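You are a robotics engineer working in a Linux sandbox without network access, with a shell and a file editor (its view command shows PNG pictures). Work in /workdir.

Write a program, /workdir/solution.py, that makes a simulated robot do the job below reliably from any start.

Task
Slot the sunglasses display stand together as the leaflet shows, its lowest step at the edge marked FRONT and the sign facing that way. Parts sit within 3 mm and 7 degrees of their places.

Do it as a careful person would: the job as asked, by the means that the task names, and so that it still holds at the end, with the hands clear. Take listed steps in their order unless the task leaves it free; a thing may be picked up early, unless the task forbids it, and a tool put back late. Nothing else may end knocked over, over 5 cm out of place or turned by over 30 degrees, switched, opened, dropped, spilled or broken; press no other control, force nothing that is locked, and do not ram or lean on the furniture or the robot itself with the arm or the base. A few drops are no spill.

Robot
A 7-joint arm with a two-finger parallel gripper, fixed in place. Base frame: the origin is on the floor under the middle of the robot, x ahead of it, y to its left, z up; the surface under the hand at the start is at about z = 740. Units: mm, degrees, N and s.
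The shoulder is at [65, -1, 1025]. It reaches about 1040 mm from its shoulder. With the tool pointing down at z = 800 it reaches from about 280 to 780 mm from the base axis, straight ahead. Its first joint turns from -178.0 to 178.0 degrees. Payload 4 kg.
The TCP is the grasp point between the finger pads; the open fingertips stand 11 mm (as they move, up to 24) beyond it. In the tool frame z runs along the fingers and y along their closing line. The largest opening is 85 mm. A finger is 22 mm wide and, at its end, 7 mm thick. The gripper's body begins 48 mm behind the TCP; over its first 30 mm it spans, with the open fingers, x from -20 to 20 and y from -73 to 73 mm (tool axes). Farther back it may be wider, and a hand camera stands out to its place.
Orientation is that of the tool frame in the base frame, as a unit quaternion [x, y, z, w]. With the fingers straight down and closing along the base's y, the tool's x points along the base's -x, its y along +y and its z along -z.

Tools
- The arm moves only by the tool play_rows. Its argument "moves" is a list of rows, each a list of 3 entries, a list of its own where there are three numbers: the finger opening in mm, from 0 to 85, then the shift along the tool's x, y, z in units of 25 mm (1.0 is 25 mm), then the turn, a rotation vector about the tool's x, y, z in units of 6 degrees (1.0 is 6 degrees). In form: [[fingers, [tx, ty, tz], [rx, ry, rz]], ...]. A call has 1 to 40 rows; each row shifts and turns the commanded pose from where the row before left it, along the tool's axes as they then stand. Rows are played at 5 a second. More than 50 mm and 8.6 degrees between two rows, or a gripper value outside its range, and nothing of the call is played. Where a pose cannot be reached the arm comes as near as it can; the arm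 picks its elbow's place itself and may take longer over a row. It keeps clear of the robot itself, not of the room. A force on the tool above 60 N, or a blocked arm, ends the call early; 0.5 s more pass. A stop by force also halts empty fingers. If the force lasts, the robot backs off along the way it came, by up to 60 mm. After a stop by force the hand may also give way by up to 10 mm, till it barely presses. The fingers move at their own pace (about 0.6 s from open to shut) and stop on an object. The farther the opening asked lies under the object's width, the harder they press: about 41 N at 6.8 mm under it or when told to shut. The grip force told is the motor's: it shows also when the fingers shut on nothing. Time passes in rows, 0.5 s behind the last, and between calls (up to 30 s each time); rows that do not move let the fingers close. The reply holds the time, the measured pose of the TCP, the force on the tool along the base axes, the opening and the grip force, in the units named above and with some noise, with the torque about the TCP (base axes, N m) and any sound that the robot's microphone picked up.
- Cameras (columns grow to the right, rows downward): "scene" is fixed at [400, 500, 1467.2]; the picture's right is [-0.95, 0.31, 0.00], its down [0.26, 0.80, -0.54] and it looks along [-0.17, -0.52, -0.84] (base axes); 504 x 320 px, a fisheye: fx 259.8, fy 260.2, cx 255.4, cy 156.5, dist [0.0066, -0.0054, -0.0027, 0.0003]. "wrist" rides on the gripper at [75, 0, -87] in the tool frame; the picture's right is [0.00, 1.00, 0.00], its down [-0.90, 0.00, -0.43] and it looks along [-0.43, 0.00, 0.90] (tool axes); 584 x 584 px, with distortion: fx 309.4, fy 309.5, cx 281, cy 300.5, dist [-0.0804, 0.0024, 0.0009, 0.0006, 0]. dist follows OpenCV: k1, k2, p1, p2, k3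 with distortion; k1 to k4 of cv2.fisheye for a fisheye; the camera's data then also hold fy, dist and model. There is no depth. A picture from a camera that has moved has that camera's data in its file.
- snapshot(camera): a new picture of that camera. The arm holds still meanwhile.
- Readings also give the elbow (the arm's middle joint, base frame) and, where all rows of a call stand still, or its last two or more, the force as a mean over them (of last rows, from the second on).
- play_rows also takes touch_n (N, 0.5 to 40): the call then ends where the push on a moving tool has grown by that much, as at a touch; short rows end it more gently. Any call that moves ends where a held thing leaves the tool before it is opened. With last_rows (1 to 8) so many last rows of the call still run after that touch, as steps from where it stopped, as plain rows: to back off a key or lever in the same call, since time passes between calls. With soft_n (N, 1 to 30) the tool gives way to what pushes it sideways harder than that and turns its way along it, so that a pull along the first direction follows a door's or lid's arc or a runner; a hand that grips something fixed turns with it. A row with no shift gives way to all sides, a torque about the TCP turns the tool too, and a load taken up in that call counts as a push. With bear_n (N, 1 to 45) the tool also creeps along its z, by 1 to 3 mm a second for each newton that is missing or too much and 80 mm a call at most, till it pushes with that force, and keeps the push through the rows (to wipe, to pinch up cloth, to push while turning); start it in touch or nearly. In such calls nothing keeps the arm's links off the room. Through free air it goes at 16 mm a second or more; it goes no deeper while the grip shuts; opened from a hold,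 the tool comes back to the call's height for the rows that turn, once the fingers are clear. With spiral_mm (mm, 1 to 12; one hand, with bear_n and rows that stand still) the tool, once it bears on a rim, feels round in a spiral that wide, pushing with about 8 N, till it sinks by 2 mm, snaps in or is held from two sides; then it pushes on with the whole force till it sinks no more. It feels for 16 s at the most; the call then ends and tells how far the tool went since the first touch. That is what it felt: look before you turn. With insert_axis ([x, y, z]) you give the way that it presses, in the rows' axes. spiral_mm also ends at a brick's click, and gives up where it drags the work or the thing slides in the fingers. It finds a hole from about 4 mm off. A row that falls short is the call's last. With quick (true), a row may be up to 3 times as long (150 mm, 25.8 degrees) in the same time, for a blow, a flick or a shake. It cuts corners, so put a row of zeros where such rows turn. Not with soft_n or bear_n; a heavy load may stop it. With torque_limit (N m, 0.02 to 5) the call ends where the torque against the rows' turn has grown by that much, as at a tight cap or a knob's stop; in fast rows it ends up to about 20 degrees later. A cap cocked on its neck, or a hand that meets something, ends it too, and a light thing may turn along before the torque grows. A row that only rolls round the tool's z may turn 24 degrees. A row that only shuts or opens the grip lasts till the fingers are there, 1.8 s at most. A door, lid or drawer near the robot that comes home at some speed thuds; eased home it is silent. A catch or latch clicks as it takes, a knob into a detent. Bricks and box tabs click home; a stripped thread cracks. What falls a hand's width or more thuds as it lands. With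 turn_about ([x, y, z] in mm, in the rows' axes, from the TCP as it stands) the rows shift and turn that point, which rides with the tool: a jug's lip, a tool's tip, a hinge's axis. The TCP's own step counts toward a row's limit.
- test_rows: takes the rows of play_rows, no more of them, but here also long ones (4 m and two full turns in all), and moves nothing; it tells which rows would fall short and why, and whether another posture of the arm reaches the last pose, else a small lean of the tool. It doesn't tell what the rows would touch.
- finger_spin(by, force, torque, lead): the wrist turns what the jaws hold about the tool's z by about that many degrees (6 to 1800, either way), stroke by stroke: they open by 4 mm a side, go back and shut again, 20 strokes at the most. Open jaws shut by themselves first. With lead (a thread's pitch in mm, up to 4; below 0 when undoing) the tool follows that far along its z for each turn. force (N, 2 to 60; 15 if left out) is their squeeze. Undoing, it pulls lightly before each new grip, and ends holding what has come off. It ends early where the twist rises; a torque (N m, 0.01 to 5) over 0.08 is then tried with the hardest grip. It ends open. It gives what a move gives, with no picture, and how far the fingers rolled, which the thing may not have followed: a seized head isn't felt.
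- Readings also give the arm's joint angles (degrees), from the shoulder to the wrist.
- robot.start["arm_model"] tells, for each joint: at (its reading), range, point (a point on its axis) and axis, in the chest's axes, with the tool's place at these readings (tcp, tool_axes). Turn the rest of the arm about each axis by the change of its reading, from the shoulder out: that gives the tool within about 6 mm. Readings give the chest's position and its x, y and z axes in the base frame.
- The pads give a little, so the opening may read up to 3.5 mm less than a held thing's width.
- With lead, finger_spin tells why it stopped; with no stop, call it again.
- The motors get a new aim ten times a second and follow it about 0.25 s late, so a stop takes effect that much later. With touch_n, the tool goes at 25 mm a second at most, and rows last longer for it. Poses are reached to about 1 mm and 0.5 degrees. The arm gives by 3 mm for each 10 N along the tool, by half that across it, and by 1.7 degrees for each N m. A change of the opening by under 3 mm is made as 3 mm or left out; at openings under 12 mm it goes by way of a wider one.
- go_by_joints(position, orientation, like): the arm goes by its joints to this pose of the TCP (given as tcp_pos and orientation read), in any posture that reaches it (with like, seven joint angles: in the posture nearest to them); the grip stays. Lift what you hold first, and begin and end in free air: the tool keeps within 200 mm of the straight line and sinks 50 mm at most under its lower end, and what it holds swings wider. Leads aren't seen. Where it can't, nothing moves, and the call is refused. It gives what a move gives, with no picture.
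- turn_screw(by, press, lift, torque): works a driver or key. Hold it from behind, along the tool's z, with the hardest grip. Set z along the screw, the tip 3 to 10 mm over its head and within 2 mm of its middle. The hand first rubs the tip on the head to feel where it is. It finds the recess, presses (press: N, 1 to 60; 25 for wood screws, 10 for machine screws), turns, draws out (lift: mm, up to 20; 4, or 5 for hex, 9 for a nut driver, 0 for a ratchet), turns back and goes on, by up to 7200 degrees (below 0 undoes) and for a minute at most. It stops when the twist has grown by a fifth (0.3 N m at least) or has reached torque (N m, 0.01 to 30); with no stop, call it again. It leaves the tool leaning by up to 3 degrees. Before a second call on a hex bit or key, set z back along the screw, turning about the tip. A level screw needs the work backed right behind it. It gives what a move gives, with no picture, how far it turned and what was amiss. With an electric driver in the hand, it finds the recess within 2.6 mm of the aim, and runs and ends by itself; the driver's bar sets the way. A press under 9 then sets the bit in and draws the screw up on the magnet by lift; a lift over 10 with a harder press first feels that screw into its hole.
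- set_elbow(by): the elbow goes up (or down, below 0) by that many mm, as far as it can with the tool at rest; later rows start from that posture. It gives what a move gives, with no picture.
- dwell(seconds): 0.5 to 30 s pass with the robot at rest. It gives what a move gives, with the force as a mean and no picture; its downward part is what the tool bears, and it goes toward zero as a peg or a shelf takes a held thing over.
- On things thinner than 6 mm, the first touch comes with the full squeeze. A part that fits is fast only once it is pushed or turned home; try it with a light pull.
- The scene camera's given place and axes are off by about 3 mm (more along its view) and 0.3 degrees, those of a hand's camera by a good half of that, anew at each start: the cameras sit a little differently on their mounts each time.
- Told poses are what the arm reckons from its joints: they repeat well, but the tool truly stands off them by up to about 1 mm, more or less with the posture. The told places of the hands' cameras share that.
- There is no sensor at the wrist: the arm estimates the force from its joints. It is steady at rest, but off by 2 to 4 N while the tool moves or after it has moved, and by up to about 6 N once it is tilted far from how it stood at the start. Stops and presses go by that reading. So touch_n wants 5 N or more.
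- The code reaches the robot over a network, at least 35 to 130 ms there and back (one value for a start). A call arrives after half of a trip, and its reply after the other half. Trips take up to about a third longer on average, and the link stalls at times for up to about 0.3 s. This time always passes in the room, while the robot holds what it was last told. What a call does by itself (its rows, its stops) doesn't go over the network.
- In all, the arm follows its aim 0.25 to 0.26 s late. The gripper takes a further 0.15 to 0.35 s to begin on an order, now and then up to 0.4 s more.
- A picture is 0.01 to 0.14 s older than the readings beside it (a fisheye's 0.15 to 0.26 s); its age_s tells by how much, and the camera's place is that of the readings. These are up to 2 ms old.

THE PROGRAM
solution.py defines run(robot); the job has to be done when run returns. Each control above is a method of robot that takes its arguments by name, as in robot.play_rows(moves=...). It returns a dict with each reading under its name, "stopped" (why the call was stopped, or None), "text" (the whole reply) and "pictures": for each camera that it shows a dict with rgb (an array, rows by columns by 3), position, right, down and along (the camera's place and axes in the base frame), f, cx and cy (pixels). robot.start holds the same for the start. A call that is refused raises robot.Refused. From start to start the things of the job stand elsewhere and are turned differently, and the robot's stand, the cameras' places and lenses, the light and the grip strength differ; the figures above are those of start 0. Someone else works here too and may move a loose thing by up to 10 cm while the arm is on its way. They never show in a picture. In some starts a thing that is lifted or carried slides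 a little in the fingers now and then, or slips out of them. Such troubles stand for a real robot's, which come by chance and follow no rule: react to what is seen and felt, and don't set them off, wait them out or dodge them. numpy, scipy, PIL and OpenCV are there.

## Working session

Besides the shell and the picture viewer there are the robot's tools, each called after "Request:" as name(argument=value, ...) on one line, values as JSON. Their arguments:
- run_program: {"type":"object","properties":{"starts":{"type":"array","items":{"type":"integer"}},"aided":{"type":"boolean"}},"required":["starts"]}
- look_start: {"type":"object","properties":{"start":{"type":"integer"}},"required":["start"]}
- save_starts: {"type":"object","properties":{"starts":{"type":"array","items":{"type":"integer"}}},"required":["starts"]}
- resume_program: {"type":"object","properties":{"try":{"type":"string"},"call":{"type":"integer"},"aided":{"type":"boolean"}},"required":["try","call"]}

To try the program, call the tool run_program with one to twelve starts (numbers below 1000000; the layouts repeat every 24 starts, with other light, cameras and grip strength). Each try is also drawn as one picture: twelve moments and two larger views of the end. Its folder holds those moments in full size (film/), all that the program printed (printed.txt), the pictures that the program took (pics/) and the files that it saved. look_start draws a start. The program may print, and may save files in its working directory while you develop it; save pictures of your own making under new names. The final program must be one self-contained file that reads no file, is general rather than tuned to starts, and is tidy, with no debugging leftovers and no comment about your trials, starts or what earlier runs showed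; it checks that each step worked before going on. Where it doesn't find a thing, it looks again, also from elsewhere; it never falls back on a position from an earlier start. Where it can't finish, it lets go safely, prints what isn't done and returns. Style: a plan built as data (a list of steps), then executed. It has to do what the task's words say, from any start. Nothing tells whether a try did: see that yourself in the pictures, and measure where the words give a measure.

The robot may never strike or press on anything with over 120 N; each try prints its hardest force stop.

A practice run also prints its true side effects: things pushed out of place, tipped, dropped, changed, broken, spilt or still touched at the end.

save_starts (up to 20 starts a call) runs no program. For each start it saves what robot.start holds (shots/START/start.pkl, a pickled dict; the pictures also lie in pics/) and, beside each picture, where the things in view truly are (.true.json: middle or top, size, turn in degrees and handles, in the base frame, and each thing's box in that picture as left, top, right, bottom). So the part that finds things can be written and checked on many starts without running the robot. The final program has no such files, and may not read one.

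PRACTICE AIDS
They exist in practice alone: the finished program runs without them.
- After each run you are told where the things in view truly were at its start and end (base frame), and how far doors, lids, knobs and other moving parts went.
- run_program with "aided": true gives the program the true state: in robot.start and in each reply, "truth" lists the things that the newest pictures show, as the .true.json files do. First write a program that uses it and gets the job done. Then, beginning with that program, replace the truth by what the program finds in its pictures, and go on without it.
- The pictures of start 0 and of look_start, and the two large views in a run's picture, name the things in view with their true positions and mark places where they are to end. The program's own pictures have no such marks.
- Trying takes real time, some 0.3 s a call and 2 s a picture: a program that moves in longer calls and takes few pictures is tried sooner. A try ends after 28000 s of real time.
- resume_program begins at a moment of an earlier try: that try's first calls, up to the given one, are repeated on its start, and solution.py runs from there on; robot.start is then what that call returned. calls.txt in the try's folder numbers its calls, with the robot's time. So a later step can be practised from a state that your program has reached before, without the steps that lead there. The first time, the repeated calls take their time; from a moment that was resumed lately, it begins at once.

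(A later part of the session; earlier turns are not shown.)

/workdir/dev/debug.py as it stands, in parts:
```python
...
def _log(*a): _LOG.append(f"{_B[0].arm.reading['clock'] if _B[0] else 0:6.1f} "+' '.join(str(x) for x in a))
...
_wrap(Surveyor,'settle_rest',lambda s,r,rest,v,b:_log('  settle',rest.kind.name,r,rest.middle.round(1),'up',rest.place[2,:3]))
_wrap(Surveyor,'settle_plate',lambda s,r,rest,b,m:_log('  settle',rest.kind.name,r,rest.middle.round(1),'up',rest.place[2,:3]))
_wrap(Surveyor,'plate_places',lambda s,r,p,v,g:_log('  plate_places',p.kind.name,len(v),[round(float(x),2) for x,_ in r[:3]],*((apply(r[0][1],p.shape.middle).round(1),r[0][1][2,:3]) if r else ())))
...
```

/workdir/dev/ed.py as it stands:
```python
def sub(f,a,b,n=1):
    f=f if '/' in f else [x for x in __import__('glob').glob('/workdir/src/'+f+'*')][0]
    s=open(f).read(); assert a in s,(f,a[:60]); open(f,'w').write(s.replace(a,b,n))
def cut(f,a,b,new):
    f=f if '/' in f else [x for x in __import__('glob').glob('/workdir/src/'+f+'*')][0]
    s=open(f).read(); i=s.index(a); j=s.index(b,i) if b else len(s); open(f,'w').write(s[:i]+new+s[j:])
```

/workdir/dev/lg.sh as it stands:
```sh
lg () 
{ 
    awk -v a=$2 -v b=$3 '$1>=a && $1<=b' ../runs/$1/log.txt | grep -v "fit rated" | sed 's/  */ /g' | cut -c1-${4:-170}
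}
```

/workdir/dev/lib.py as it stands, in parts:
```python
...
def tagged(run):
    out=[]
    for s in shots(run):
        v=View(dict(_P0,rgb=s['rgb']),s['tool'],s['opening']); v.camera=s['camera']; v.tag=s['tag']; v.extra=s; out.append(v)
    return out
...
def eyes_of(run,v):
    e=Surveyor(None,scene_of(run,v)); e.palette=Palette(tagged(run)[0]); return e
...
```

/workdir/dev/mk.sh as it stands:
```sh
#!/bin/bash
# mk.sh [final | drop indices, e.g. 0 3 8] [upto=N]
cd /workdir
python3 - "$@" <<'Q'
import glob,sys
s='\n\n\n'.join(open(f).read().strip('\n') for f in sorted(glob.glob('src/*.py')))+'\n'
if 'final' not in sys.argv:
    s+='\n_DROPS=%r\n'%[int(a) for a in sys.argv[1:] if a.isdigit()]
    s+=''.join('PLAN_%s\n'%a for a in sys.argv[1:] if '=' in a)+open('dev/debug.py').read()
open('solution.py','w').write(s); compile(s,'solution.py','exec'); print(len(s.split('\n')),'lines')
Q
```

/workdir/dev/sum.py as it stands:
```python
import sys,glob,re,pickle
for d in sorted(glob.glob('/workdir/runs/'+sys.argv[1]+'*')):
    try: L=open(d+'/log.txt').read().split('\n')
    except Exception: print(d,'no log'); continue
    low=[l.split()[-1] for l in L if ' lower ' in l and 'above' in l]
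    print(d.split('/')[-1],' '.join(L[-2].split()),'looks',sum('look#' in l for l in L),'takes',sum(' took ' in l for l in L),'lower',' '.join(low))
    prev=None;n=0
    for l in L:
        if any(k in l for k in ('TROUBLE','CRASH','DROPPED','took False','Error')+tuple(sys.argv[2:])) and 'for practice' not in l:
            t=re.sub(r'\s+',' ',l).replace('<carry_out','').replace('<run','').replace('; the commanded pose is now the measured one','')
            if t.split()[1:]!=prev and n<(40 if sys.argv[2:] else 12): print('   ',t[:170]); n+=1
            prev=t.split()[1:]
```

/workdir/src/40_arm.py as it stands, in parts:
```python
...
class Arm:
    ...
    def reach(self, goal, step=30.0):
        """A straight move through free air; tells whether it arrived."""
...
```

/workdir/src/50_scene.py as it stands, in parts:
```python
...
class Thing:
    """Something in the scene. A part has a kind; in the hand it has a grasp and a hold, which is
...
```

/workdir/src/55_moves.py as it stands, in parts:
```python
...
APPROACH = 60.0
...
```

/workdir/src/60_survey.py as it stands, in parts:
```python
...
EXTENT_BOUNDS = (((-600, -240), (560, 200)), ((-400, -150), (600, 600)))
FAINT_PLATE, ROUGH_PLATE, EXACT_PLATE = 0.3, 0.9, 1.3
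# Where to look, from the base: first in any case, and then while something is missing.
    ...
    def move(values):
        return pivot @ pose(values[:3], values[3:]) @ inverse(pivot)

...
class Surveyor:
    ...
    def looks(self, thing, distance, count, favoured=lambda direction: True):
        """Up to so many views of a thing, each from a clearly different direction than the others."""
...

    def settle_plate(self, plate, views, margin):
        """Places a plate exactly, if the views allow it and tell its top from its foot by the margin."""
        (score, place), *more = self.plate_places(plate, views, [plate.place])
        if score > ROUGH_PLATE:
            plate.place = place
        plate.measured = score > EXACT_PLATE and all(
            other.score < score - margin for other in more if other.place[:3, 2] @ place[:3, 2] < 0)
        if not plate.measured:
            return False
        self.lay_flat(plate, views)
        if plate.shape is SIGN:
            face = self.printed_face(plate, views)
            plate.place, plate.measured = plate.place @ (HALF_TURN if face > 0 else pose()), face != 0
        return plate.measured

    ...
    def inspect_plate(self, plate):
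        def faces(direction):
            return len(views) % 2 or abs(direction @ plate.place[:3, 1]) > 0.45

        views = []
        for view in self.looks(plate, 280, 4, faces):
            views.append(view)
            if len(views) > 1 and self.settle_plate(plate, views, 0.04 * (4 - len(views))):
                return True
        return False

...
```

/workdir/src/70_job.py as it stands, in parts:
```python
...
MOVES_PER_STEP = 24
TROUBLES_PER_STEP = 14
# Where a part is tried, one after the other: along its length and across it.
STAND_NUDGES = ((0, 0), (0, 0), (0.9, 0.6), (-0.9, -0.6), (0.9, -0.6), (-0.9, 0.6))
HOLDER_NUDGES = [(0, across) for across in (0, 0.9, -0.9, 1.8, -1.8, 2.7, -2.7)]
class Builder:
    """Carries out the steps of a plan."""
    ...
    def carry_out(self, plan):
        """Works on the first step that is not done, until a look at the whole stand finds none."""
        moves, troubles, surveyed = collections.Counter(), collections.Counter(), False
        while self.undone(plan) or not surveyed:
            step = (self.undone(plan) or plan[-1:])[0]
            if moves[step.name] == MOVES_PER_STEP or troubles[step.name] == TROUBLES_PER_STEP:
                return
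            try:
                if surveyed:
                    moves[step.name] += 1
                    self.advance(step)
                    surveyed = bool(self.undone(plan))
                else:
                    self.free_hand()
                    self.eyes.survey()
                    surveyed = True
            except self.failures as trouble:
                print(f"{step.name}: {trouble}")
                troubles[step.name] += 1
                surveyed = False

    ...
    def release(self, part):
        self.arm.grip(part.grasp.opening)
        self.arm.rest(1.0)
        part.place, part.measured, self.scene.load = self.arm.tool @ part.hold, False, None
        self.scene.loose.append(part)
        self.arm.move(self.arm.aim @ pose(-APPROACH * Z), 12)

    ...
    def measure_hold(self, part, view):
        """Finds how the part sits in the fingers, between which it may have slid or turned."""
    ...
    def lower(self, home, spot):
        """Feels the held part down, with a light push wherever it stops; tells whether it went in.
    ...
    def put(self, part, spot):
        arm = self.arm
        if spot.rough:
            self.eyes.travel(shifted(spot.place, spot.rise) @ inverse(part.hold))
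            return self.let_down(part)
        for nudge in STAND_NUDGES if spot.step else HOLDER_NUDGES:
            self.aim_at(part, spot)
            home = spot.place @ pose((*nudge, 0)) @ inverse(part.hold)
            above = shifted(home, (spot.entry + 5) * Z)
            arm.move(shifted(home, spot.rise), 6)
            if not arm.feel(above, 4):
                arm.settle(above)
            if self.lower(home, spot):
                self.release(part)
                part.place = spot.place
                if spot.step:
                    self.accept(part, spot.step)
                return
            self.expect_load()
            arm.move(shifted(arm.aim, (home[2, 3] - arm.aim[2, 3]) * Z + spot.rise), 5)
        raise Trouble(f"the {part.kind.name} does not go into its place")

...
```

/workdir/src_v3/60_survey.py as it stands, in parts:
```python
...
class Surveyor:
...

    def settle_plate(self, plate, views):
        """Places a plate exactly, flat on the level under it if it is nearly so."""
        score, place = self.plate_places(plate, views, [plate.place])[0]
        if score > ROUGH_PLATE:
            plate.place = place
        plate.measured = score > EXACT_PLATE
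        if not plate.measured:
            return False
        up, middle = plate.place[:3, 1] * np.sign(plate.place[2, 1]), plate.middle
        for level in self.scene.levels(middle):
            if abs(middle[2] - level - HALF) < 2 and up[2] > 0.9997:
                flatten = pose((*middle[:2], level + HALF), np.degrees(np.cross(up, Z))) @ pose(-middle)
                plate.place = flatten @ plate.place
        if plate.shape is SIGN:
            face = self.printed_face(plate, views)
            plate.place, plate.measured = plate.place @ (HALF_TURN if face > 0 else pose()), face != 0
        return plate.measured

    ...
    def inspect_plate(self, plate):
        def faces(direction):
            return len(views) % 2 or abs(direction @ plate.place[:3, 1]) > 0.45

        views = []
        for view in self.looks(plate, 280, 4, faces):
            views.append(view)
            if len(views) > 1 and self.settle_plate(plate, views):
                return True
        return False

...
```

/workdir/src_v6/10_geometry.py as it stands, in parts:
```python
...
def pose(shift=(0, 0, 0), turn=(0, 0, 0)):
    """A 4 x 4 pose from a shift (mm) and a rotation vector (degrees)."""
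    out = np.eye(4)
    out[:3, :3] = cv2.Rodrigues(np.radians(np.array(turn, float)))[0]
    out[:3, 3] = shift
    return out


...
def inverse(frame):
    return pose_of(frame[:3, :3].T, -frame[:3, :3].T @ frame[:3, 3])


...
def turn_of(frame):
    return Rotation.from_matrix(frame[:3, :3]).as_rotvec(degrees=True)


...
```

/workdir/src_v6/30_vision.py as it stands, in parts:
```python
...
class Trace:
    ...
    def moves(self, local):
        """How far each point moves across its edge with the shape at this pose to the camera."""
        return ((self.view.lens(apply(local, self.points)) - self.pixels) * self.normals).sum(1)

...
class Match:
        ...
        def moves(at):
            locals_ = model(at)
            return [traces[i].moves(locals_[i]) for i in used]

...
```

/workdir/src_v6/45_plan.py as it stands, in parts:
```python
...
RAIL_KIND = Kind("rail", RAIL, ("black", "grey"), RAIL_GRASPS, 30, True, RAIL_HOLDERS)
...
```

```bash
cd /workdir/dev; . lg.sh; lg 033_start132 1180 1200 260 | cut -c1-250 | head -14; echo; lg 033_start132 84 400 150 | grep "transfer\|TROUBLE\|lower [TF]\|DONE\|settle \|plate_places\|spot_in_holder SIGN\|survey \[" | cut -c1-150| head -40
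```

```text
1181.3 play glide<feel<lower 9 stopped in row 6: the force on the tool changed by as much as was aske z 772.0 aim 759.9 F [0.9, -0.2, -1.7] w 22.0 43.1 []
1182.4 play glide<lower<put 3 z 771.9 aim 768.0 F [0.2, -2.0, 6.2] w 22.0 43.1 []
1183.4 play glide<lower<put 2 z 772.0 aim 771.2 F [1.0, -0.5, 0.7] w 22.0 43.0 []
1183.4 lower True above home 0.1
1184.5 grip 31 -> 31.3 0.1
1187.5 play glide<reach<move 5 stopped in row 5: the arm was blocked (arm near the robot's body); the z 802.3 aim 819.5 F [1.0, 0.8, -0.4] w 31.3 0.1 []
1188.3 play glide<reach<move 2 stopped in row 2: the arm was blocked (arm near the robot's body); the z 802.7 aim 819.5 F [2.4, -2.2, -2.3] w 31.3 0.0 []
1188.3 NOT REACHED move<release<put [21.2 0.3] [113.8 471.2 802.7] [101.27 474.26 819.53] [ 111. 51.4 13.3 88.2 25.1 60.9 -132.4] [ 104.6 49.85 -0. 86.43 33.86 67.66 -139.46] stopped in row 2: the arm was blocked (arm near the robot's body); the comm
1188.3 TROUBLE move<release<put<carry the hand did not get to its place
1190.5 play glide<free_hand<carry_out 6 z 835.0 aim 834.9 F [1.9, 0.5, -2.2] w 31.3 0.0 []
1191.2 grip 30 -> 31.3 0.0
1191.2 unwinding [ 112. 49. 11. 85. 25. 67. -132.]
1192.6 swing unwind [0.5 0. ] [ 106. 44. 1. 82. 31. 76. -134.] 
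1192.6 UNWOUND [ 106. 44. 1. 82. 31. 76. -134.]

 95.8 fit spot_in_holder SIGN 1 [-0.59 0.1 0. -0.04 0. -0.04] 253 0.92 0.88 ok
 95.8 plate_places side 3 [1.73, 1.72, 1.6] [124.4 632.2 769.1] [-0.2 0.98 -0.1 ]
 95.8 slow plate_places 3.6
 118.3 plate_places side 2 [1.57, 1.56, 1.56] [124.2 632.1 769.2] [-0.2 0.97 -0.11]
 118.3 slow plate_places 3.4
 118.3 settle side True [124.2 632.1 769.2] up [-0.2 0.97 -0.11]
 118.3 survey [('base', [334.0, 483.0], -45), ('wall', [757.0, 71.0], -45), ('leaflet', [502.0, 593.0], -41), ('rail board', [508.0, 242.0], -53), ('s
 143.8 plate_places sign 2 [1.01, 1.01, 1.0] [ 29.8 642.2 786.3] [0. 0.01 1. ]
 143.8 slow plate_places 3.2
 143.8 settle sign False [ 29.8 642.2 786.3] up [0. 0.01 1. ]
 149.6 plate_places sign 3 [1.18, 1.17, 1.17] [ 30.2 642.2 785.6] [0. 0. 1.]
 149.6 slow plate_places 4.2
 149.6 settle sign False [ 30.2 642.2 785.6] up [0. 0. 1.]
 160.3 plate_places sign 4 [1.3, 1.3, 1.29] [ 30.1 642.3 785.6] [0. 0. 1.]
 160.3 slow plate_places 5.9
 160.3 settle sign False [ 30.1 642.3 785.6] up [0. 0. 1.]
 160.3 TROUBLE inspect<study<advance<carry_out the sign is not where it was
 180.4 fit spot_in_holder SIGN 1 [-1.05 0.11 0. -0.2 0. -0.03] 239 0.91 0.78 ok
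 180.4 plate_places side 3 [1.78, 1.77, 1.65] [124.1 632.1 768.9] [-0.19 0.98 -0.1 ]
 180.4 slow plate_places 3.6
 212.4 plate_places side 2 [1.49, 1.49, 1.48] [123.8 632.2 770.1] [-0.21 0.97 -0.11]
 212.4 slow plate_places 3.3
 212.4 settle side True [123.8 632.2 770.1] up [-0.21 0.97 -0.11]
 212.4 survey [('base', [333.0, 483.0], -45), ('wall', [757.0, 71.0], -45), ('leaflet', [501.0, 594.0], -41), ('rail board', [508.0, 242.0], -53), ('s
 252.4 plate_places sign 2 [1.48, 1.47, 1.47] [ 30.4 642.6 785.8] [-0. 0.01 1. ]
 252.4 slow plate_places 3.5
 252.4 settle sign True [ 30.4 642.6 785.8] up [-0. 0.01 1. ]
 252.4 transfer right side lean [-32. 12.] > [65. 0.] w 68 82 tcp in part [ 44. 10. 118.] lift [ 0. 0. 32.] to holder [ 94. 794. 752.] up [0. 0. 1.]
 303.4 lower False above home 23.7
 314.8 lower False above home 23.9
 328.5 lower True above home 1.7
 353.4 plate_places side 2 [1.44, 1.43, 1.43] [ 95. 793.6 838.2] [ 0. -0. 1.]
 353.4 slow plate_places 4.5
 353.4 settle side True [ 95. 793.6 838.2] up [ 0. -0. 1.]
 353.4 transfer right side lean [30. -0.] > [30. 0.] w 24 40 tcp in part [ 66. 1. 162.] lift [ 0. 0. 32.] to stand [383. 434. 747.] up [0. 0. 1.]
 393.8 lower True above home 4.3
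 397.9 DONE right side
 397.9 transfer lowest rail lean [12. -0.] > [12. 0.] w 6 18 tcp in part [ 3. -0. 28.] lift [ 0. 0. 32.] to stand [294. 444. 771.] up [0. 0. 1.]
```

```bash
cd /workdir/dev; cat > e.py <<'Q'
from ed import *
sub('70','''        self.arm.move(self.arm.aim @ pose(-APPROACH * Z), 12)''','''        self.arm.reach(self.arm.aim @ pose(-APPROACH * Z), 12)''')
sub('70','''            if self.lower(home, spot):''','''            if self.lower(home, spot) or not spot.entry:''')
sub('60','''    def settle_plate(self, plate, views, margin):
        """Places a plate exactly, if the views allow it and tell its top from its foot by the margin."""
''','''    def settle_plate(self, plate, views):
        """Places a plate exactly, if the views allow it and tell its top from its foot.

        The fewer views there are, the clearer they have to be.
        """
        margin = 0.04 * (PLATE_LOOKS - len(views))
''')
sub('60','plate.measured = score > EXACT_PLATE and all(','plate.measured = score > EXACT_PLATE + 2 * margin and all(')
sub('60','FAINT_PLATE, ROUGH_PLATE, EXACT_PLATE = 0.3, 0.9, 1.3','FAINT_PLATE, ROUGH_PLATE, EXACT_PLATE = 0.3, 0.9, 1.14\nPLATE_LOOKS = 4')
sub('60','self.looks(plate, 280, 4, faces)','self.looks(plate, 280, PLATE_LOOKS, faces)')
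sub('60','self.settle_plate(plate, views, 0.04 * (4 - len(views)))','self.settle_plate(plate, views)')
sub('/workdir/dev/debug.py',"lambda s,r,rest,b,m:_log('  settle'","lambda s,r,rest,b:_log('  settle'")
sub('70','''TROUBLES_PER_STEP = 14
''','''TROUBLES_PER_STEP = 14
TIME_LIMIT = 4000.0
''')
sub('70','''            if moves[step.name] == MOVES_PER_STEP or troubles[step.name] == TROUBLES_PER_STEP:''','''            if (moves[step.name] == MOVES_PER_STEP or troubles[step.name] == TROUBLES_PER_STEP
                    or self.arm.reading["clock"] > TIME_LIMIT):''')
Q
python3 e.py; cat > t.py <<'Q'
from lib import *
from multiprocessing import Pool
import re
def one(run):
    vs=tagged(run); out=[]; L=open(f'/workdir/runs/{run}/log.txt').read().split('\n'); n=0
    for i,v in enumerate(vs[:110]):
        if v.tag.startswith('aim_at') and v.extra['load']:
            k=[j for j,l in enumerate(L) if f'look#{i} ' in l][0]
            h=[l for l in L[k:k+8] if re.match(r'\s*[\d.]+\s+hold ',l)]
            if not h: continue
            old=np.array(' '.join(re.findall(r'\[(.*?)\]',h[0])).split(),float)
            if np.abs(old).max()<1.0: continue
            e=eyes_of(run,v); part=Thing(globals()[v.extra['load'][0]],pose(),RAIL_KIND); part.hold=H=v.extra['load'][1]; e.scene.load=part
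            b=Builder.__new__(Builder); b.eyes=e; n+=1
            try: b.measure_hold(part,v)
            except Trouble: out.append(f'{run} {i} TROUBLE'); continue
            c=pose(10*Z); d=inverse(c)@part.hold@inverse(H)@c; new=np.r_[d[:3,3],turn_of(d)]
            if np.abs(new-old).max()>1.0: out.append(f"{run} {i} {v.extra['load'][0]} {old.round(1)} {new.round(1)}")
    return out+[n]
R=sum(Pool(2).map(one,[d.split('/')[-1] for d in sorted(glob.glob('/workdir/runs/03[23]*'))]),[])
print(sum(r for r in R if isinstance(r,int))); print('\n'.join(r for r in R if isinstance(r,str)))
Q
time python3 t.py
```

```text
Still running in the background as job /tmp/bash_jobs.1000/3a38ce3f90b2 (pid 10216).
```

```bash
ps aux --sort=-%cpu | head -6 | cut -c1-150; free -m; cat /tmp/bash_jobs.1000/3a38ce3f90b2/stdout /tmp/bash_jobs.1000/3a38ce3f90b2/stderr | tail
```

```text
USER       PID %CPU %MEM    VSZ   RSS TTY      STAT START   TIME COMMAND
root        51  0.9  0.0      0     0 ?        S    Jan01   7:34 [kswapd0]
root         1  0.3  0.3  66244 14072 ?        S<Ll Jan01   2:39 /process_api --firecracker-init --addr 0.0.0.0:2024 --max-ws-buffer-size 32768 --bloc
               total        used        free      shared  buff/cache   available
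Mem:            3984        1416        2110          13         679        2567
Swap:              0           0           0
```

```bash
kill -- -$(cat /tmp/bash_jobs.1000/3a38ce3f90b2/pid); cd /workdir/dev; sed -i "s|glob.glob('/workdir/runs/03\[23\]\*'))\]|glob.glob('/workdir/runs/03[23]*')) if '113' not in d and '032_start125' not in d]|" t.py; time timeout 500 python3 t.py; df -h /workdir | tail -1; du -sh /workdir/runs
```

```text
85
032_start19 34 REST [ 1.3  0.2 -0.9 -0.1 -3.1  0.1] [ 2.   0.3 -1.8 -0.1 -5.8  0.1]
033_start125 23 RAIL [ 5.3  0.   8.7 -0.2 -4.7  0.3] [ 0.  -0.  -0.   0.   0.7  0.1]
033_start125 44 REST [  7.4   0.1  -5.4   0.  -17.    0. ] [ 1.9  0.  -1.6 -0.2 -2.  -0.1]
033_start136 72 REST [  6.6   0.2  -5.3  -0.  -21.5   0.1] [-0.3  0.2 -0.9  0.  -1.  -0.1]
/dev/vda        252G  9.4G   72G  12% /
7.8G	/workdir/runs
real	0m30.117s
user	0m38.349s
sys	0m17.433s
```

```bash
cd /workdir; rm -rf runs/00* runs/01[0-5]*/pics; rm -rf runs/033_start113/pics; dev/mk.sh
```

```text
2483 lines
```

Request:
run_program(starts=[113,201,202,203,204,205,206,207])

```text
start 113: the program ran to its end; ended at 1243 s after 875 calls; force stops 0; side effects: none; picture: runs/034_start113/film.png
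truly, at the start (base frame, mm): stepped side middle [501.0, 462.0, 838.0], turned 171.0 degrees; stepped side middle [581.0, 450.0, 838.0], turned 171.0 degrees; cross rail middle [487.0, -175.0, 767.0], turned -91.0 degrees; red nose rest middle [564.0, -22.0, 750.0], turned 138.0 degrees; cross rail middle [545.0, -176.0, 767.0], turned -91.0 degrees; yellow nose rest middle [319.0, -294.0, 750.0], turned 40.0 degrees; cross rail middle [603.0, -177.0, 767.0], turned -91.0 degrees; blue nose rest middle [428.0, -268.0, 772.0], turned 100.0 degrees; header sign middle [417.0, 475.0, 785.0], turned -99.0 degrees; display base middle [529.0, 105.0, 749.0], turned -90.0 degrees; right display stand parts board middle [507.0, -176.0, 751.0], turned -91.0 degrees; display stand leaflet middle [817.0, 231.0, 873.0], turned -101.0 degrees; left display stand parts board middle [496.0, 463.0, 757.0], turned -99.0 degrees
truly, at the end (base frame, mm): stepped side middle [529.0, 35.0, 832.0], turned -90.0 degrees; stepped side middle [529.0, 175.0, 832.0], turned -90.0 degrees; cross rail middle [516.0, 105.0, 824.0], turned 90.0 degrees; red nose rest middle [473.0, 105.0, 801.0], turned -90.0 degrees; cross rail middle [473.0, 105.0, 786.0], turned 90.0 degrees; yellow nose rest middle [516.0, 106.0, 839.0], turned 90.0 degrees; cross rail middle [560.0, 105.0, 862.0], turned 90.0 degrees; blue nose rest middle [560.0, 106.0, 877.0], turned 90.0 degrees; header sign middle [594.0, 105.0, 922.0], turned -90.0 degrees; display base middle [529.0, 105.0, 749.0], turned -90.0 degrees; left display stand parts board middle [496.0, 463.0, 757.0], turned -99.0 degrees; display stand leaflet middle [817.0, 231.0, 873.0], turned -101.0 degrees
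red nose rest: a move was stopped in row 5: the held thing left the tool; the commanded pose is now the measured one
yellow nose rest: a move was stopped in row 5: the held thing left the tool; the commanded pose is now the measured one
blue nose rest: a move was stopped in row 5: the held thing left the tool; the commanded pose is now the measured one
The stand is built.

start 201: the program ran to its end; ended at 562 s after 390 calls; force stops 0; side effects: none; picture: runs/034_start201/film.png
truly, at the start (base frame, mm): stepped side middle [249.0, 634.0, 838.0], turned -133.0 degrees; stepped side middle [303.0, 693.0, 838.0], turned -133.0 degrees; cross rail middle [595.0, 212.0, 767.0], turned -41.0 degrees; red nose rest middle [548.0, 116.0, 772.0], turned -169.0 degrees; cross rail middle [634.0, 256.0, 767.0], turned -41.0 degrees; yellow nose rest middle [630.0, 82.0, 772.0], turned -15.0 degrees; cross rail middle [672.0, 299.0, 767.0], turned -41.0 degrees; blue nose rest middle [616.0, 310.0, 772.0], turned -60.0 degrees; header sign middle [191.0, 572.0, 785.0], turned -43.0 degrees; display base middle [441.0, 448.0, 749.0], turned -45.0 degrees; left display stand parts board middle [245.0, 631.0, 757.0], turned -43.0 degrees
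truly, at the end (base frame, mm): stepped side middle [392.0, 498.0, 832.0], turned -45.0 degrees; stepped side middle [491.0, 399.0, 832.0], turned -45.0 degrees; cross rail middle [464.0, 471.0, 862.0], turned 135.0 degrees; red nose rest middle [403.0, 409.0, 801.0], turned -45.0 degrees; cross rail middle [402.0, 409.0, 786.0], turned 135.0 degrees; yellow nose rest middle [433.0, 440.0, 839.0], turned 135.0 degrees; cross rail middle [433.0, 440.0, 824.0], turned -45.0 degrees; blue nose rest middle [464.0, 471.0, 877.0], turned -45.0 degrees; header sign middle [488.0, 495.0, 922.0], turned -45.0 degrees; display base middle [441.0, 448.0, 749.0], turned -45.0 degrees; left display stand parts board middle [245.0, 631.0, 757.0], turned -43.0 degrees; right display stand parts board middle [609.0, 227.0, 751.0], turned -41.0 degrees; display stand leaflet middle [652.0, 653.0, 873.0], turned -27.0 degrees
The stand is built.

start 202: the program ran to its end; ended at 748 s after 529 calls; force stops 0; side effects: none; picture: runs/034_start202/film.png
truly, at the start (base frame, mm): stepped side middle [133.0, 725.0, 838.0], turned -157.0 degrees; stepped side middle [206.0, 756.0, 838.0], turned -157.0 degrees; cross rail middle [606.0, 241.0, 767.0], turned -58.0 degrees; red nose rest middle [608.0, 181.0, 772.0], turned -44.0 degrees; cross rail middle [655.0, 272.0, 767.0], turned -58.0 degrees; yellow nose rest middle [615.0, 129.0, 772.0], turned 98.0 degrees; cross rail middle [704.0, 303.0, 767.0], turned -58.0 degrees; blue nose rest middle [562.0, 116.0, 772.0], turned 16.0 degrees; header sign middle [54.0, 692.0, 785.0], turned -67.0 degrees; display base middle [406.0, 484.0, 749.0], turned -45.0 degrees; right display stand parts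 board middle [622.0, 252.0, 751.0], turned -58.0 degrees
truly, at the end (base frame, mm): stepped side middle [456.0, 434.0, 832.0], turned -45.0 degrees; stepped side middle [356.0, 533.0, 832.0], turned -45.0 degrees; cross rail middle [366.0, 444.0, 786.0], turned 135.0 degrees; red nose rest middle [366.0, 445.0, 801.0], turned -44.0 degrees; cross rail middle [397.0, 475.0, 824.0], turned 135.0 degrees; yellow nose rest middle [396.0, 475.0, 839.0], turned 135.0 degrees; cross rail middle [428.0, 506.0, 862.0], turned -45.0 degrees; blue nose rest middle [428.0, 506.0, 877.0], turned 135.0 degrees; header sign middle [453.0, 530.0, 922.0], turned -45.0 degrees; right display stand parts board middle [621.0, 251.0, 751.0], turned -58.0 degrees; display base middle [406.0, 484.0, 749.0], turned -45.0 degrees
red nose rest: a move was stopped in row 4: the held thing left the tool; the commanded pose is now the measured one
yellow nose rest: a move was stopped in row 5: the held thing left the tool; the commanded pose is now the measured one
The stand is built.

start 203: the program ran to its end; ended at 706 s after 500 calls; force stops 0; side effects: none; picture: runs/034_start203/film.png
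truly, at the start (base frame, mm): stepped side middle [143.0, 657.0, 838.0], turned -154.0 degrees; stepped side middle [215.0, 692.0, 838.0], turned -154.0 degrees; cross rail middle [567.0, 188.0, 767.0], turned -49.0 degrees; red nose rest middle [446.0, 193.0, 772.0], turned -176.0 degrees; cross rail middle [611.0, 227.0, 767.0], turned -49.0 degrees; yellow nose rest middle [496.0, 67.0, 750.0], turned 130.0 degrees; cross rail middle [654.0, 265.0, 767.0], turned -49.0 degrees; blue nose rest middle [498.0, 282.0, 772.0], turned 50.0 degrees; header sign middle [67.0, 619.0, 785.0], turned -64.0 degrees; right display stand parts board middle [582.0, 201.0, 751.0], turned -49.0 degrees; display base middle [406.0, 413.0, 749.0], turned -45.0 degrees
truly, at the end (base frame, mm): stepped side middle [455.0, 363.0, 832.0], turned -45.0 degrees; stepped side middle [356.0, 462.0, 832.0], turned -45.0 degrees; cross rail middle [366.0, 373.0, 786.0], turned 135.0 degrees; red nose rest middle [366.0, 374.0, 801.0], turned -45.0 degrees; cross rail middle [396.0, 404.0, 824.0], turned 135.0 degrees; yellow nose rest middle [396.0, 404.0, 839.0], turned 134.0 degrees; cross rail middle [428.0, 435.0, 862.0], turned -45.0 degrees; blue nose rest middle [427.0, 435.0, 877.0], turned -45.0 degrees; header sign middle [452.0, 459.0, 922.0], turned -45.0 degrees; right display stand parts board middle [582.0, 201.0, 751.0], turned -49.0 degrees; display base middle [406.0, 413.0, 749.0], turned -45.0 degrees
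red nose rest: the red nose rest is not in the fingers
The stand is built.

start 204: the program ran to its end; ended at 1207 s after 877 calls; force stops 0; side effects: none; picture: runs/034_start204/film.png
truly, at the start (base frame, mm): stepped side middle [65.0, 721.0, 838.0], turned -113.0 degrees; stepped side middle [96.0, 794.0, 838.0], turned -113.0 degrees; cross rail middle [493.0, 229.0, 767.0], turned -53.0 degrees; red nose rest middle [659.0, 394.0, 750.0], turned -100.0 degrees; cross rail middle [539.0, 264.0, 767.0], turned -53.0 degrees; yellow nose rest middle [676.0, 329.0, 750.0], turned -151.0 degrees; cross rail middle [586.0, 298.0, 767.0], turned -53.0 degrees; blue nose rest middle [451.0, 416.0, 751.0], turned 141.0 degrees; header sign middle [31.0, 643.0, 785.0], turned -23.0 degrees
truly, at the end (base frame, mm): stepped side middle [286.0, 533.0, 832.0], turned -45.0 degrees; stepped side middle [384.0, 434.0, 832.0], turned -45.0 degrees; cross rail middle [295.0, 444.0, 786.0], turned 135.0 degrees; red nose rest middle [295.0, 444.0, 801.0], turned 135.0 degrees; cross rail middle [326.0, 475.0, 824.0], turned -45.0 degrees; yellow nose rest middle [326.0, 475.0, 839.0], turned 134.0 degrees; cross rail middle [357.0, 506.0, 862.0], turned 135.0 degrees; blue nose rest middle [357.0, 506.0, 877.0], turned 134.0 degrees; header sign middle [381.0, 530.0, 922.0], turned -45.0 degrees; display base middle [335.0, 484.0, 749.0], turned -45.0 degrees; right display stand parts board middle [509.0, 242.0, 751.0], turned -53.0 degrees; display stand leaflet middle [566.0, 663.0, 873.0], turned -42.0 degrees
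middle rail: the rail is not in the fingers
red nose rest: a move was stopped in row 9: the held thing left the tool; the commanded pose is now the measured one
red nose rest: a move was the held thing left the tool; the commanded pose is now the measured one
yellow nose rest: a move was stopped in row 9: the held thing left the tool; the commanded pose is now the measured one
The stand is built.

start 205: the program ran to its end; ended at 878 s after 623 calls; force stops 0; side effects: none; picture: runs/034_start205/film.png
truly, at the start (base frame, mm): stepped side middle [64.0, 750.0, 838.0], turned -130.0 degrees; stepped side middle [115.0, 811.0, 838.0], turned -130.0 degrees; cross rail middle [523.0, 271.0, 767.0], turned -51.0 degrees; red nose rest middle [415.0, 264.0, 772.0], turned 36.0 degrees; cross rail middle [569.0, 308.0, 767.0], turned -51.0 degrees; yellow nose rest middle [461.0, 198.0, 772.0], turned 132.0 degrees; cross rail middle [614.0, 344.0, 767.0], turned -51.0 degrees; blue nose rest middle [453.0, 416.0, 750.0], turned -26.0 degrees; header sign middle [9.0, 685.0, 785.0], turned -40.0 degrees; display base middle [335.0, 484.0, 749.0], turned -45.0 degrees; right display stand parts board middle [539.0, 284.0, 751.0], turned -51.0 degrees
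truly, at the end (base frame, mm): stepped side middle [286.0, 534.0, 832.0], turned -45.0 degrees; stepped side middle [385.0, 435.0, 832.0], turned -45.0 degrees; cross rail middle [296.0, 444.0, 786.0], turned -45.0 degrees; red nose rest middle [297.0, 444.0, 801.0], turned -45.0 degrees; cross rail middle [326.0, 475.0, 824.0], turned -45.0 degrees; yellow nose rest middle [326.0, 475.0, 839.0], turned -45.0 degrees; cross rail middle [358.0, 506.0, 862.0], turned 135.0 degrees; blue nose rest middle [358.0, 506.0, 877.0], turned -45.0 degrees; header sign middle [382.0, 531.0, 922.0], turned -45.0 degrees; display base middle [335.0, 484.0, 749.0], turned -45.0 degrees; display stand leaflet middle [574.0, 680.0, 873.0], turned -29.0 degrees; right display stand parts board middle [539.0, 284.0, 751.0], turned -51.0 degrees
sign: the sign is not where it was
The stand is built.

start 206: the program ran to its end; ended at 1004 s after 730 calls; force stops 0; side effects: none; picture: runs/034_start206/film.png
truly, at the start (base frame, mm): stepped side middle [150.0, 693.0, 838.0], turned -119.0 degrees; stepped side middle [189.0, 763.0, 838.0], turned -119.0 degrees; cross rail middle [615.0, 209.0, 767.0], turned -45.0 degrees; red nose rest middle [576.0, 183.0, 772.0], turned -95.0 degrees; cross rail middle [656.0, 250.0, 767.0], turned -45.0 degrees; yellow nose rest middle [717.0, 377.0, 751.0], turned -155.0 degrees; cross rail middle [697.0, 291.0, 767.0], turned -45.0 degrees; blue nose rest middle [573.0, 15.0, 750.0], turned 11.0 degrees; header sign middle [109.0, 619.0, 785.0], turned -29.0 degrees; right display stand parts board middle [629.0, 223.0, 751.0], turned -45.0 degrees
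truly, at the end (base frame, mm): stepped side middle [391.0, 498.0, 832.0], turned -45.0 degrees; stepped side middle [491.0, 399.0, 832.0], turned -45.0 degrees; cross rail middle [432.0, 439.0, 824.0], turned -45.0 degrees; red nose rest middle [402.0, 409.0, 801.0], turned -44.0 degrees; cross rail middle [402.0, 409.0, 786.0], turned -45.0 degrees; yellow nose rest middle [433.0, 439.0, 839.0], turned -45.0 degrees; cross rail middle [463.0, 470.0, 862.0], turned 135.0 degrees; blue nose rest middle [463.0, 470.0, 877.0], turned 136.0 degrees; header sign middle [488.0, 495.0, 922.0], turned -45.0 degrees; display base middle [441.0, 448.0, 749.0], turned -45.0 degrees; display stand leaflet middle [693.0, 595.0, 873.0], turned -51.0 degrees; right display stand parts board middle [629.0, 224.0, 751.0], turned -45.0 degrees
right side: the side is not in the fingers
blue nose rest: a move was stopped in row 5: the held thing left the tool; the commanded pose is now the measured one
The stand is built.

start 207: the program ran to its end; ended at 751 s after 539 calls; force stops 0; side effects: none; picture: runs/034_start207/film.png
truly, at the start (base frame, mm): stepped side middle [96.0, 698.0, 838.0], turned -119.0 degrees; stepped side middle [135.0, 768.0, 838.0], turned -119.0 degrees; cross rail middle [525.0, 202.0, 767.0], turned -41.0 degrees; red nose rest middle [390.0, 222.0, 772.0], turned 115.0 degrees; cross rail middle [563.0, 246.0, 767.0], turned -41.0 degrees; yellow nose rest middle [500.0, 403.0, 750.0], turned 65.0 degrees; cross rail middle [601.0, 290.0, 767.0], turned -41.0 degrees; blue nose rest middle [523.0, 100.0, 772.0], turned 104.0 degrees; header sign middle [55.0, 624.0, 785.0], turned -29.0 degrees; display base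 middle [335.0, 484.0, 749.0], turned -45.0 degrees; right display stand parts board middle [538.0, 217.0, 751.0], turned -41.0 degrees
truly, at the end (base frame, mm): stepped side middle [286.0, 533.0, 832.0], turned -45.0 degrees; stepped side middle [385.0, 434.0, 832.0], turned -45.0 degrees; cross rail middle [358.0, 506.0, 862.0], turned -45.0 degrees; red nose rest middle [296.0, 444.0, 801.0], turned -45.0 degrees; cross rail middle [296.0, 444.0, 786.0], turned 135.0 degrees; yellow nose rest middle [326.0, 476.0, 839.0], turned 135.0 degrees; cross rail middle [326.0, 475.0, 824.0], turned -45.0 degrees; blue nose rest middle [358.0, 505.0, 877.0], turned 135.0 degrees; header sign middle [381.0, 531.0, 922.0], turned -45.0 degrees; display base middle [335.0, 484.0, 749.0], turned -45.0 degrees; left display stand parts board middle [94.0, 694.0, 757.0], turned -29.0 degrees; display stand leaflet middle [506.0, 757.0, 873.0], turned -40.0 degrees
The stand is built.
```

```bash
cd /workdir/dev; python3 sum.py 034 "NOT REACHED" TIP | cut -c1-170 | grep -v "held thing left"; ls ../runs/034_start205; . lg.sh; for x in "203 rest" "204 rail" "206 side"; do set -- $x; t=$(grep "is not in the fingers" ../runs/034_start$1/log.txt | head -1 | awk '{print $1}'); echo "== $1 $t"; lg 034_start$1 $(echo "$t-14" | bc) $t 190 | grep -v "swing\|fit"; done
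```

```text
034_start113 1242.6 END 9 looks 103 takes 18 lower 1.5 2.7 0.0 -0.1 0.2 1.6 -0.5 0.0 0.7 3.4 -0.9 1.3 0.6 -1.7
     724.5 took False
034_start201 562.2 END 9 looks 54 takes 9 lower 1.1 1.3 0.3 0.0 0.5 -0.0 1.5 0.4 -0.5
034_start202 748.0 END 9 looks 74 takes 11 lower 0.9 -0.2 0.3 0.5 0.3 2.5 2.0 1.4 -0.0
034_start203 705.6 END 9 looks 64 takes 11 lower 0.6 0.0 0.3 -0.2 1.1 0.1 1.7 0.8 1.6 -0.4
     331.6 TROUBLE expect_load<take<carry<advance the red nose rest is not in the fingers
034_start204 1206.6 END 9 looks 108 takes 19 lower 1.1 3.2 0.4 0.1 1.3 1.0 1.3 2.8 1.8 -0.5 2.7 5.3 0.1 1.4 -0.4
     168.0 TROUBLE expect_load<take<carry<advance the rail is not in the fingers
     485.4 NOT REACHED follow<travel<look_at [48.6 3.5] [200. 421.7 964.5] [168.13 456.2 952.01] [ 95.1 13.6 -0.8 127.2 72.4 38.5 -118.5] [ 103. 20.83 -0. 122.58 73.77 44
    1044.2 NOT REACHED release<put<carry [8.5 0.2] [-20.3 543.5 796.9] [-27.23 545.58 801.38] [ 109. 82.3 -36.3 37.7 69.6 115.6 -146.1] [ 118.83 78.9 -0. 36.17 39.02 106.
034_start205 877.6 END 9 looks 73 takes 11 lower 1.2 1.0 0.7 -0.6 0.4 0.4 0.8 2.1 0.4 0.6 0.5
     727.8 TROUBLE inspect<study<advance the sign is not where it was
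034_start206 1003.5 END 9 looks 88 takes 15 lower 0.8 2.4 0.2 13.8 0.3 -0.9 -0.1 3.9 -0.3 1.6 3.7 -0.9 1.7 0.6
     108.7 TROUBLE expect_load<aim_at<put<carry the side is not in the fingers
034_start207 750.9 END 9 looks 65 takes 11 lower 1.4 2.2 0.2 -0.1 0.5 0.6 0.3 -0.4 1.5 0.4 -0.9
calls.txt
film
film.png
log.txt
pics
printed.txt
shots.pkl
solution.py
== 203 331.6
== 204 168.0
 168.0 play grip<holds<expect_load 1 stopped in row 1: the held thing left the tool; the commanded pose is z 811.4 aim 811.6 F [-0.3, 0.9, 0.1] w 0.0 28.7 []
 168.0 grip 0 -> 0.0 28.7
 168.0 TROUBLE expect_load<take<carry<advance the rail is not in the fingers
 169.3 grip 18 -> 17.9 0.0
 170.5 grip 30 -> 30.0 0.1
 179.1 went 1 [ 70. 619. 1075.] q [ 86. 34. -9. 56. 8. 77. -15.] w 30.0
 179.1 look#22 look_at<survey<carry_out
 182.9 went 1 [ 283. 397. 1064.] q [ 62. 7. 1. 100. 2. 54. -5.] w 30.0
 182.9 look#23 look_at<survey<carry_out
 186.5 went 1 [ 430. 217. 1070.] q [ 46. 5. 14. 100. 4. 59. -16.] w 30.0
 186.5 look#24 look_at<survey<carry_out
 186.5 survey [('base', [334.0, 484.0], -45), ('wall', [753.0, 72.0], -45), ('leaflet', [504.0, 594.0], -41), ('rail board', [509.0, 242.0], -53), ('side board', [62.0, 7
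 186.5 slow survey 3.5
 186.5 transfer middle rail lean [ 6. -1.] > [6. 0.] w 6 18 tcp in part [ 1. -0. 28.] lift [ 0. 0. 32.] to stand [326. 476. 809.] up [0. 0. 1.]
== 206 108.7
 108.7 play grip<holds<expect_load 1 stopped in row 1: the held thing left the tool; the commanded pose is z 940.4 aim 940.0 F [-0.3, -0.8, -0.2] w 0.0 22.1 []
 108.7 grip 0 -> 0.0 22.1
 108.7 TROUBLE expect_load<aim_at<put<carry the side is not in the fingers
 109.8 grip 40 -> 40.0 0.0
 111.0 grip 30 -> 30.1 0.0
 114.6 went 1 [ 249. 559. 1065.] q [ 61. 31. -3. 64. -14. 74. 58.] w 30.1
 114.6 look#13 look_at<survey<carry_out
 117.9 went 1 [ 403. 388. 1075.] q [59. 19. 17. 80. -8. 68. 13.] w 30.1
 117.9 look#14 look_at<survey<carry_out
 122.1 went 1 [ 530. 151. 1065.] q [ 38. 13. 29. 93. -14. 58. 22.] w 30.1
 122.1 look#15 look_at<survey<carry_out
 122.1 plate_places side 3 [1.66, 1.59, 0.74] [495.2 394.9 833. ] [-0. 0.07 1. ]
 122.1 slow plate_places 4.9
 139.7 went 1 [373. 469. 969.] q [ 75. 30. 5. 89. 33. 53. -86.] w 30.1
 139.7 look#16 look_at<looks<inspect_plate
 142.3 went 1 [ 487. 483. 1010.] q [ 49. 51. -1. 33. 3. 95. -71.] w 30.1
 142.3 look#17 look_at<looks<inspect_plate
 142.3 plate_places side 2 [1.4, 1.34, 1.22] [493.8 397. 834.1] [0.02 0.04 1. ]
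 142.3 slow plate_places 4.0
 142.3 settle side True [493.8 397. 834.1] up [0.02 0.04 1. ]
 142.3 slow settle_plate 4.0
 142.3 survey [('base', [442.0, 449.0], -45), ('wall', [858.0, 29.0], -45), ('leaflet', [620.0, 540.0], -51), ('rail board', [630.0, 224.0], -45), ('side board', [147.0, 
 142.3 slow survey 13.4
 142.3 transfer right side lean [23. -1.] > [25. 0.] w 24 40 tcp in part [ 66. 1. 162.] lift [ 0. 0. 32.] to stand [492. 399. 747.] up [0. 0. 1.]
 147.4 grip 40 -> 40.0 0.2
 149.0 went 1 [523. 456. 967.] q [ 59. 54. 12. 40. 13. 88. -97.] w 40.0
 149.0 look#18 reach_for<carry<advance
 149.0 took True
 152.7 play glide<feel<take 11 z 911.7 aim 911.6 F [-2.5, 0.6, 1.3] w 40.0 0.0 []
 153.8 grip 0 -> 25.0 28.0
 155.4 play glide<feel<take 5 z 912.7 aim 912.8 F [0.0, -0.9, 0.8] w 25.0 28.1 []
 157.4 play glide<feel<lift 6 z 944.9 aim 944.8 F [-0.4, 0.4, -1.1] w 25.0 28.0 []
 157.4 look#19 lift<take<carry
 158.2 went 1 [538. 445. 941.] q [ 58. 56. 13. 40. 14. 87. -97.] w 25.0
 158.2 look#20 aim_at<put<carry
 158.2 hold [0.85 0.15 0.24] [-0.04 -0.55 -0.13]
 160.7 play glide<feel<put 4 z 925.7 aim 926.2 F [-1.0, 1.6, 1.1] w 25.0 27.6 []
 166.9 play glide<feel<lower 15 stopped in row 11: the force on the tool changed by as much as was ask z 911.6 aim 897.2 F [-1.5, 1.3, 1.9] w 25.0 27.8 []
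 168.1 play glide<lower<put 3 z 911.6 aim 907.5 F [-2.4, 0.6, 7.4] w 25.0 27.6 []
 169.2 play glide<lower<put 2 z 911.6 aim 910.9 F [-1.8, 1.2, 4.0] w 25.0 28.0 []
 169.2 lower True above home 2.4
 170.4 grip 40 -> 40.0 0.1
 173.5 look#21 accept<put<carry
 173.5 DONE right side
 173.5 transfer lowest rail lean [ 0. -1.] > [0. 0.] w 6 18 tcp in part [ 0. 0. 28.] lift [ 0. 0. 32.] to stand [402. 409. 771.] up [0. 0. 1.]
 175.3 grip 18 -> 17.9 0.2
 179.9 went 2 [657. 251. 840.] q [ 23. 56. 2. 54. -2. 69. -67.] w 17.9
 179.9 look#22 reach_for<carry<advance
 179.9 took True
 183.5 play glide<feel<take 11 z 779.8 aim 780.0 F [-1.0, 0.3, 0.3] w 17.9 0.1 []
 184.7 grip 0 -> 6.1 26.5
 185.5 play glide<feel<take 1 z 779.7 aim 779.7 F [-0.5, -0.2, 0.9] w 6.1 26.1 []
 187.3 play glide<feel<lift 6 z 812.1 aim 811.7 F [-2.0, -0.2, -0.6] w 6.1 27.1 []
 187.3 look#23 lift<take<carrybash: bc: command not found
bash: bc: command not found
bash: bc: command not found
```

```bash
cd /workdir/dev; . lg.sh; lg 034_start205 660 830 150 | grep "look#\|plate_places\|settle\|SIGN\|transfer" | grep -v slow | head -40
```

```text
 680.9 look#55 look_at<looks<inspect_plate
 705.0 look#56 look_at<looks<inspect_plate
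 705.0 plate_places sign 2 [1.08, 1.08, 1.07] [ 9.2 685.1 784.6] [0. 0.01 1. ]
 705.0 settle sign False [ 9.2 685.1 784.6] up [0. 0.01 1. ]
 719.1 look#57 look_at<looks<inspect_plate
 719.1 plate_places sign 3 [0.96, 0.96, 0.95] [ 9.3 685. 784.1] [0. 0. 1.]
 719.1 settle sign False [ 9.3 685. 784.1] up [0. 0. 1.]
 727.8 look#58 look_at<looks<inspect_plate
 727.8 plate_places sign 4 [0.95, 0.95, 0.95] [ 9.4 685. 784.1] [0. 0. 1.]
 727.8 settle sign False [ 9.4 685. 784.1] up [0. 0. 1.]
 740.0 look#59 look_at<survey<carry_out
 746.3 look#60 look_at<survey<carry_out
 753.2 look#61 look_at<survey<carry_out
 753.2 fit spot_in_holder SIGN 1 [-1.9 0.07 0. -0.08 0. 0.04] 211 0.92 0.92 ok
 781.8 look#62 look_at<looks<inspect_plate
 795.1 look#63 look_at<looks<inspect_plate
 795.1 plate_places sign 2 [1.55, 1.55, 1.55] [ 9.6 685.6 784.6] [0. 0.02 1. ]
 795.1 settle sign True [ 9.6 685.6 784.6] up [0. 0.02 1. ]
 795.1 transfer sign lean [ 0. -1.] > [0. 0.] w 6 18 tcp in part [ 0. 0. 61.] lift [ 0. 0. 32.] to stand [382. 531. 889.] up [0. 0. 1.]
 806.4 look#64 reach_for<carry<advance
 806.4 fit reach_for SIGN 1 [-1.23 -0.43 -0.01 0.06 0.01 -0.01] 127 0.79 0.35 ok
 814.6 look#65 lift<take<carry
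 820.6 look#66 aim_at<put<carry
```

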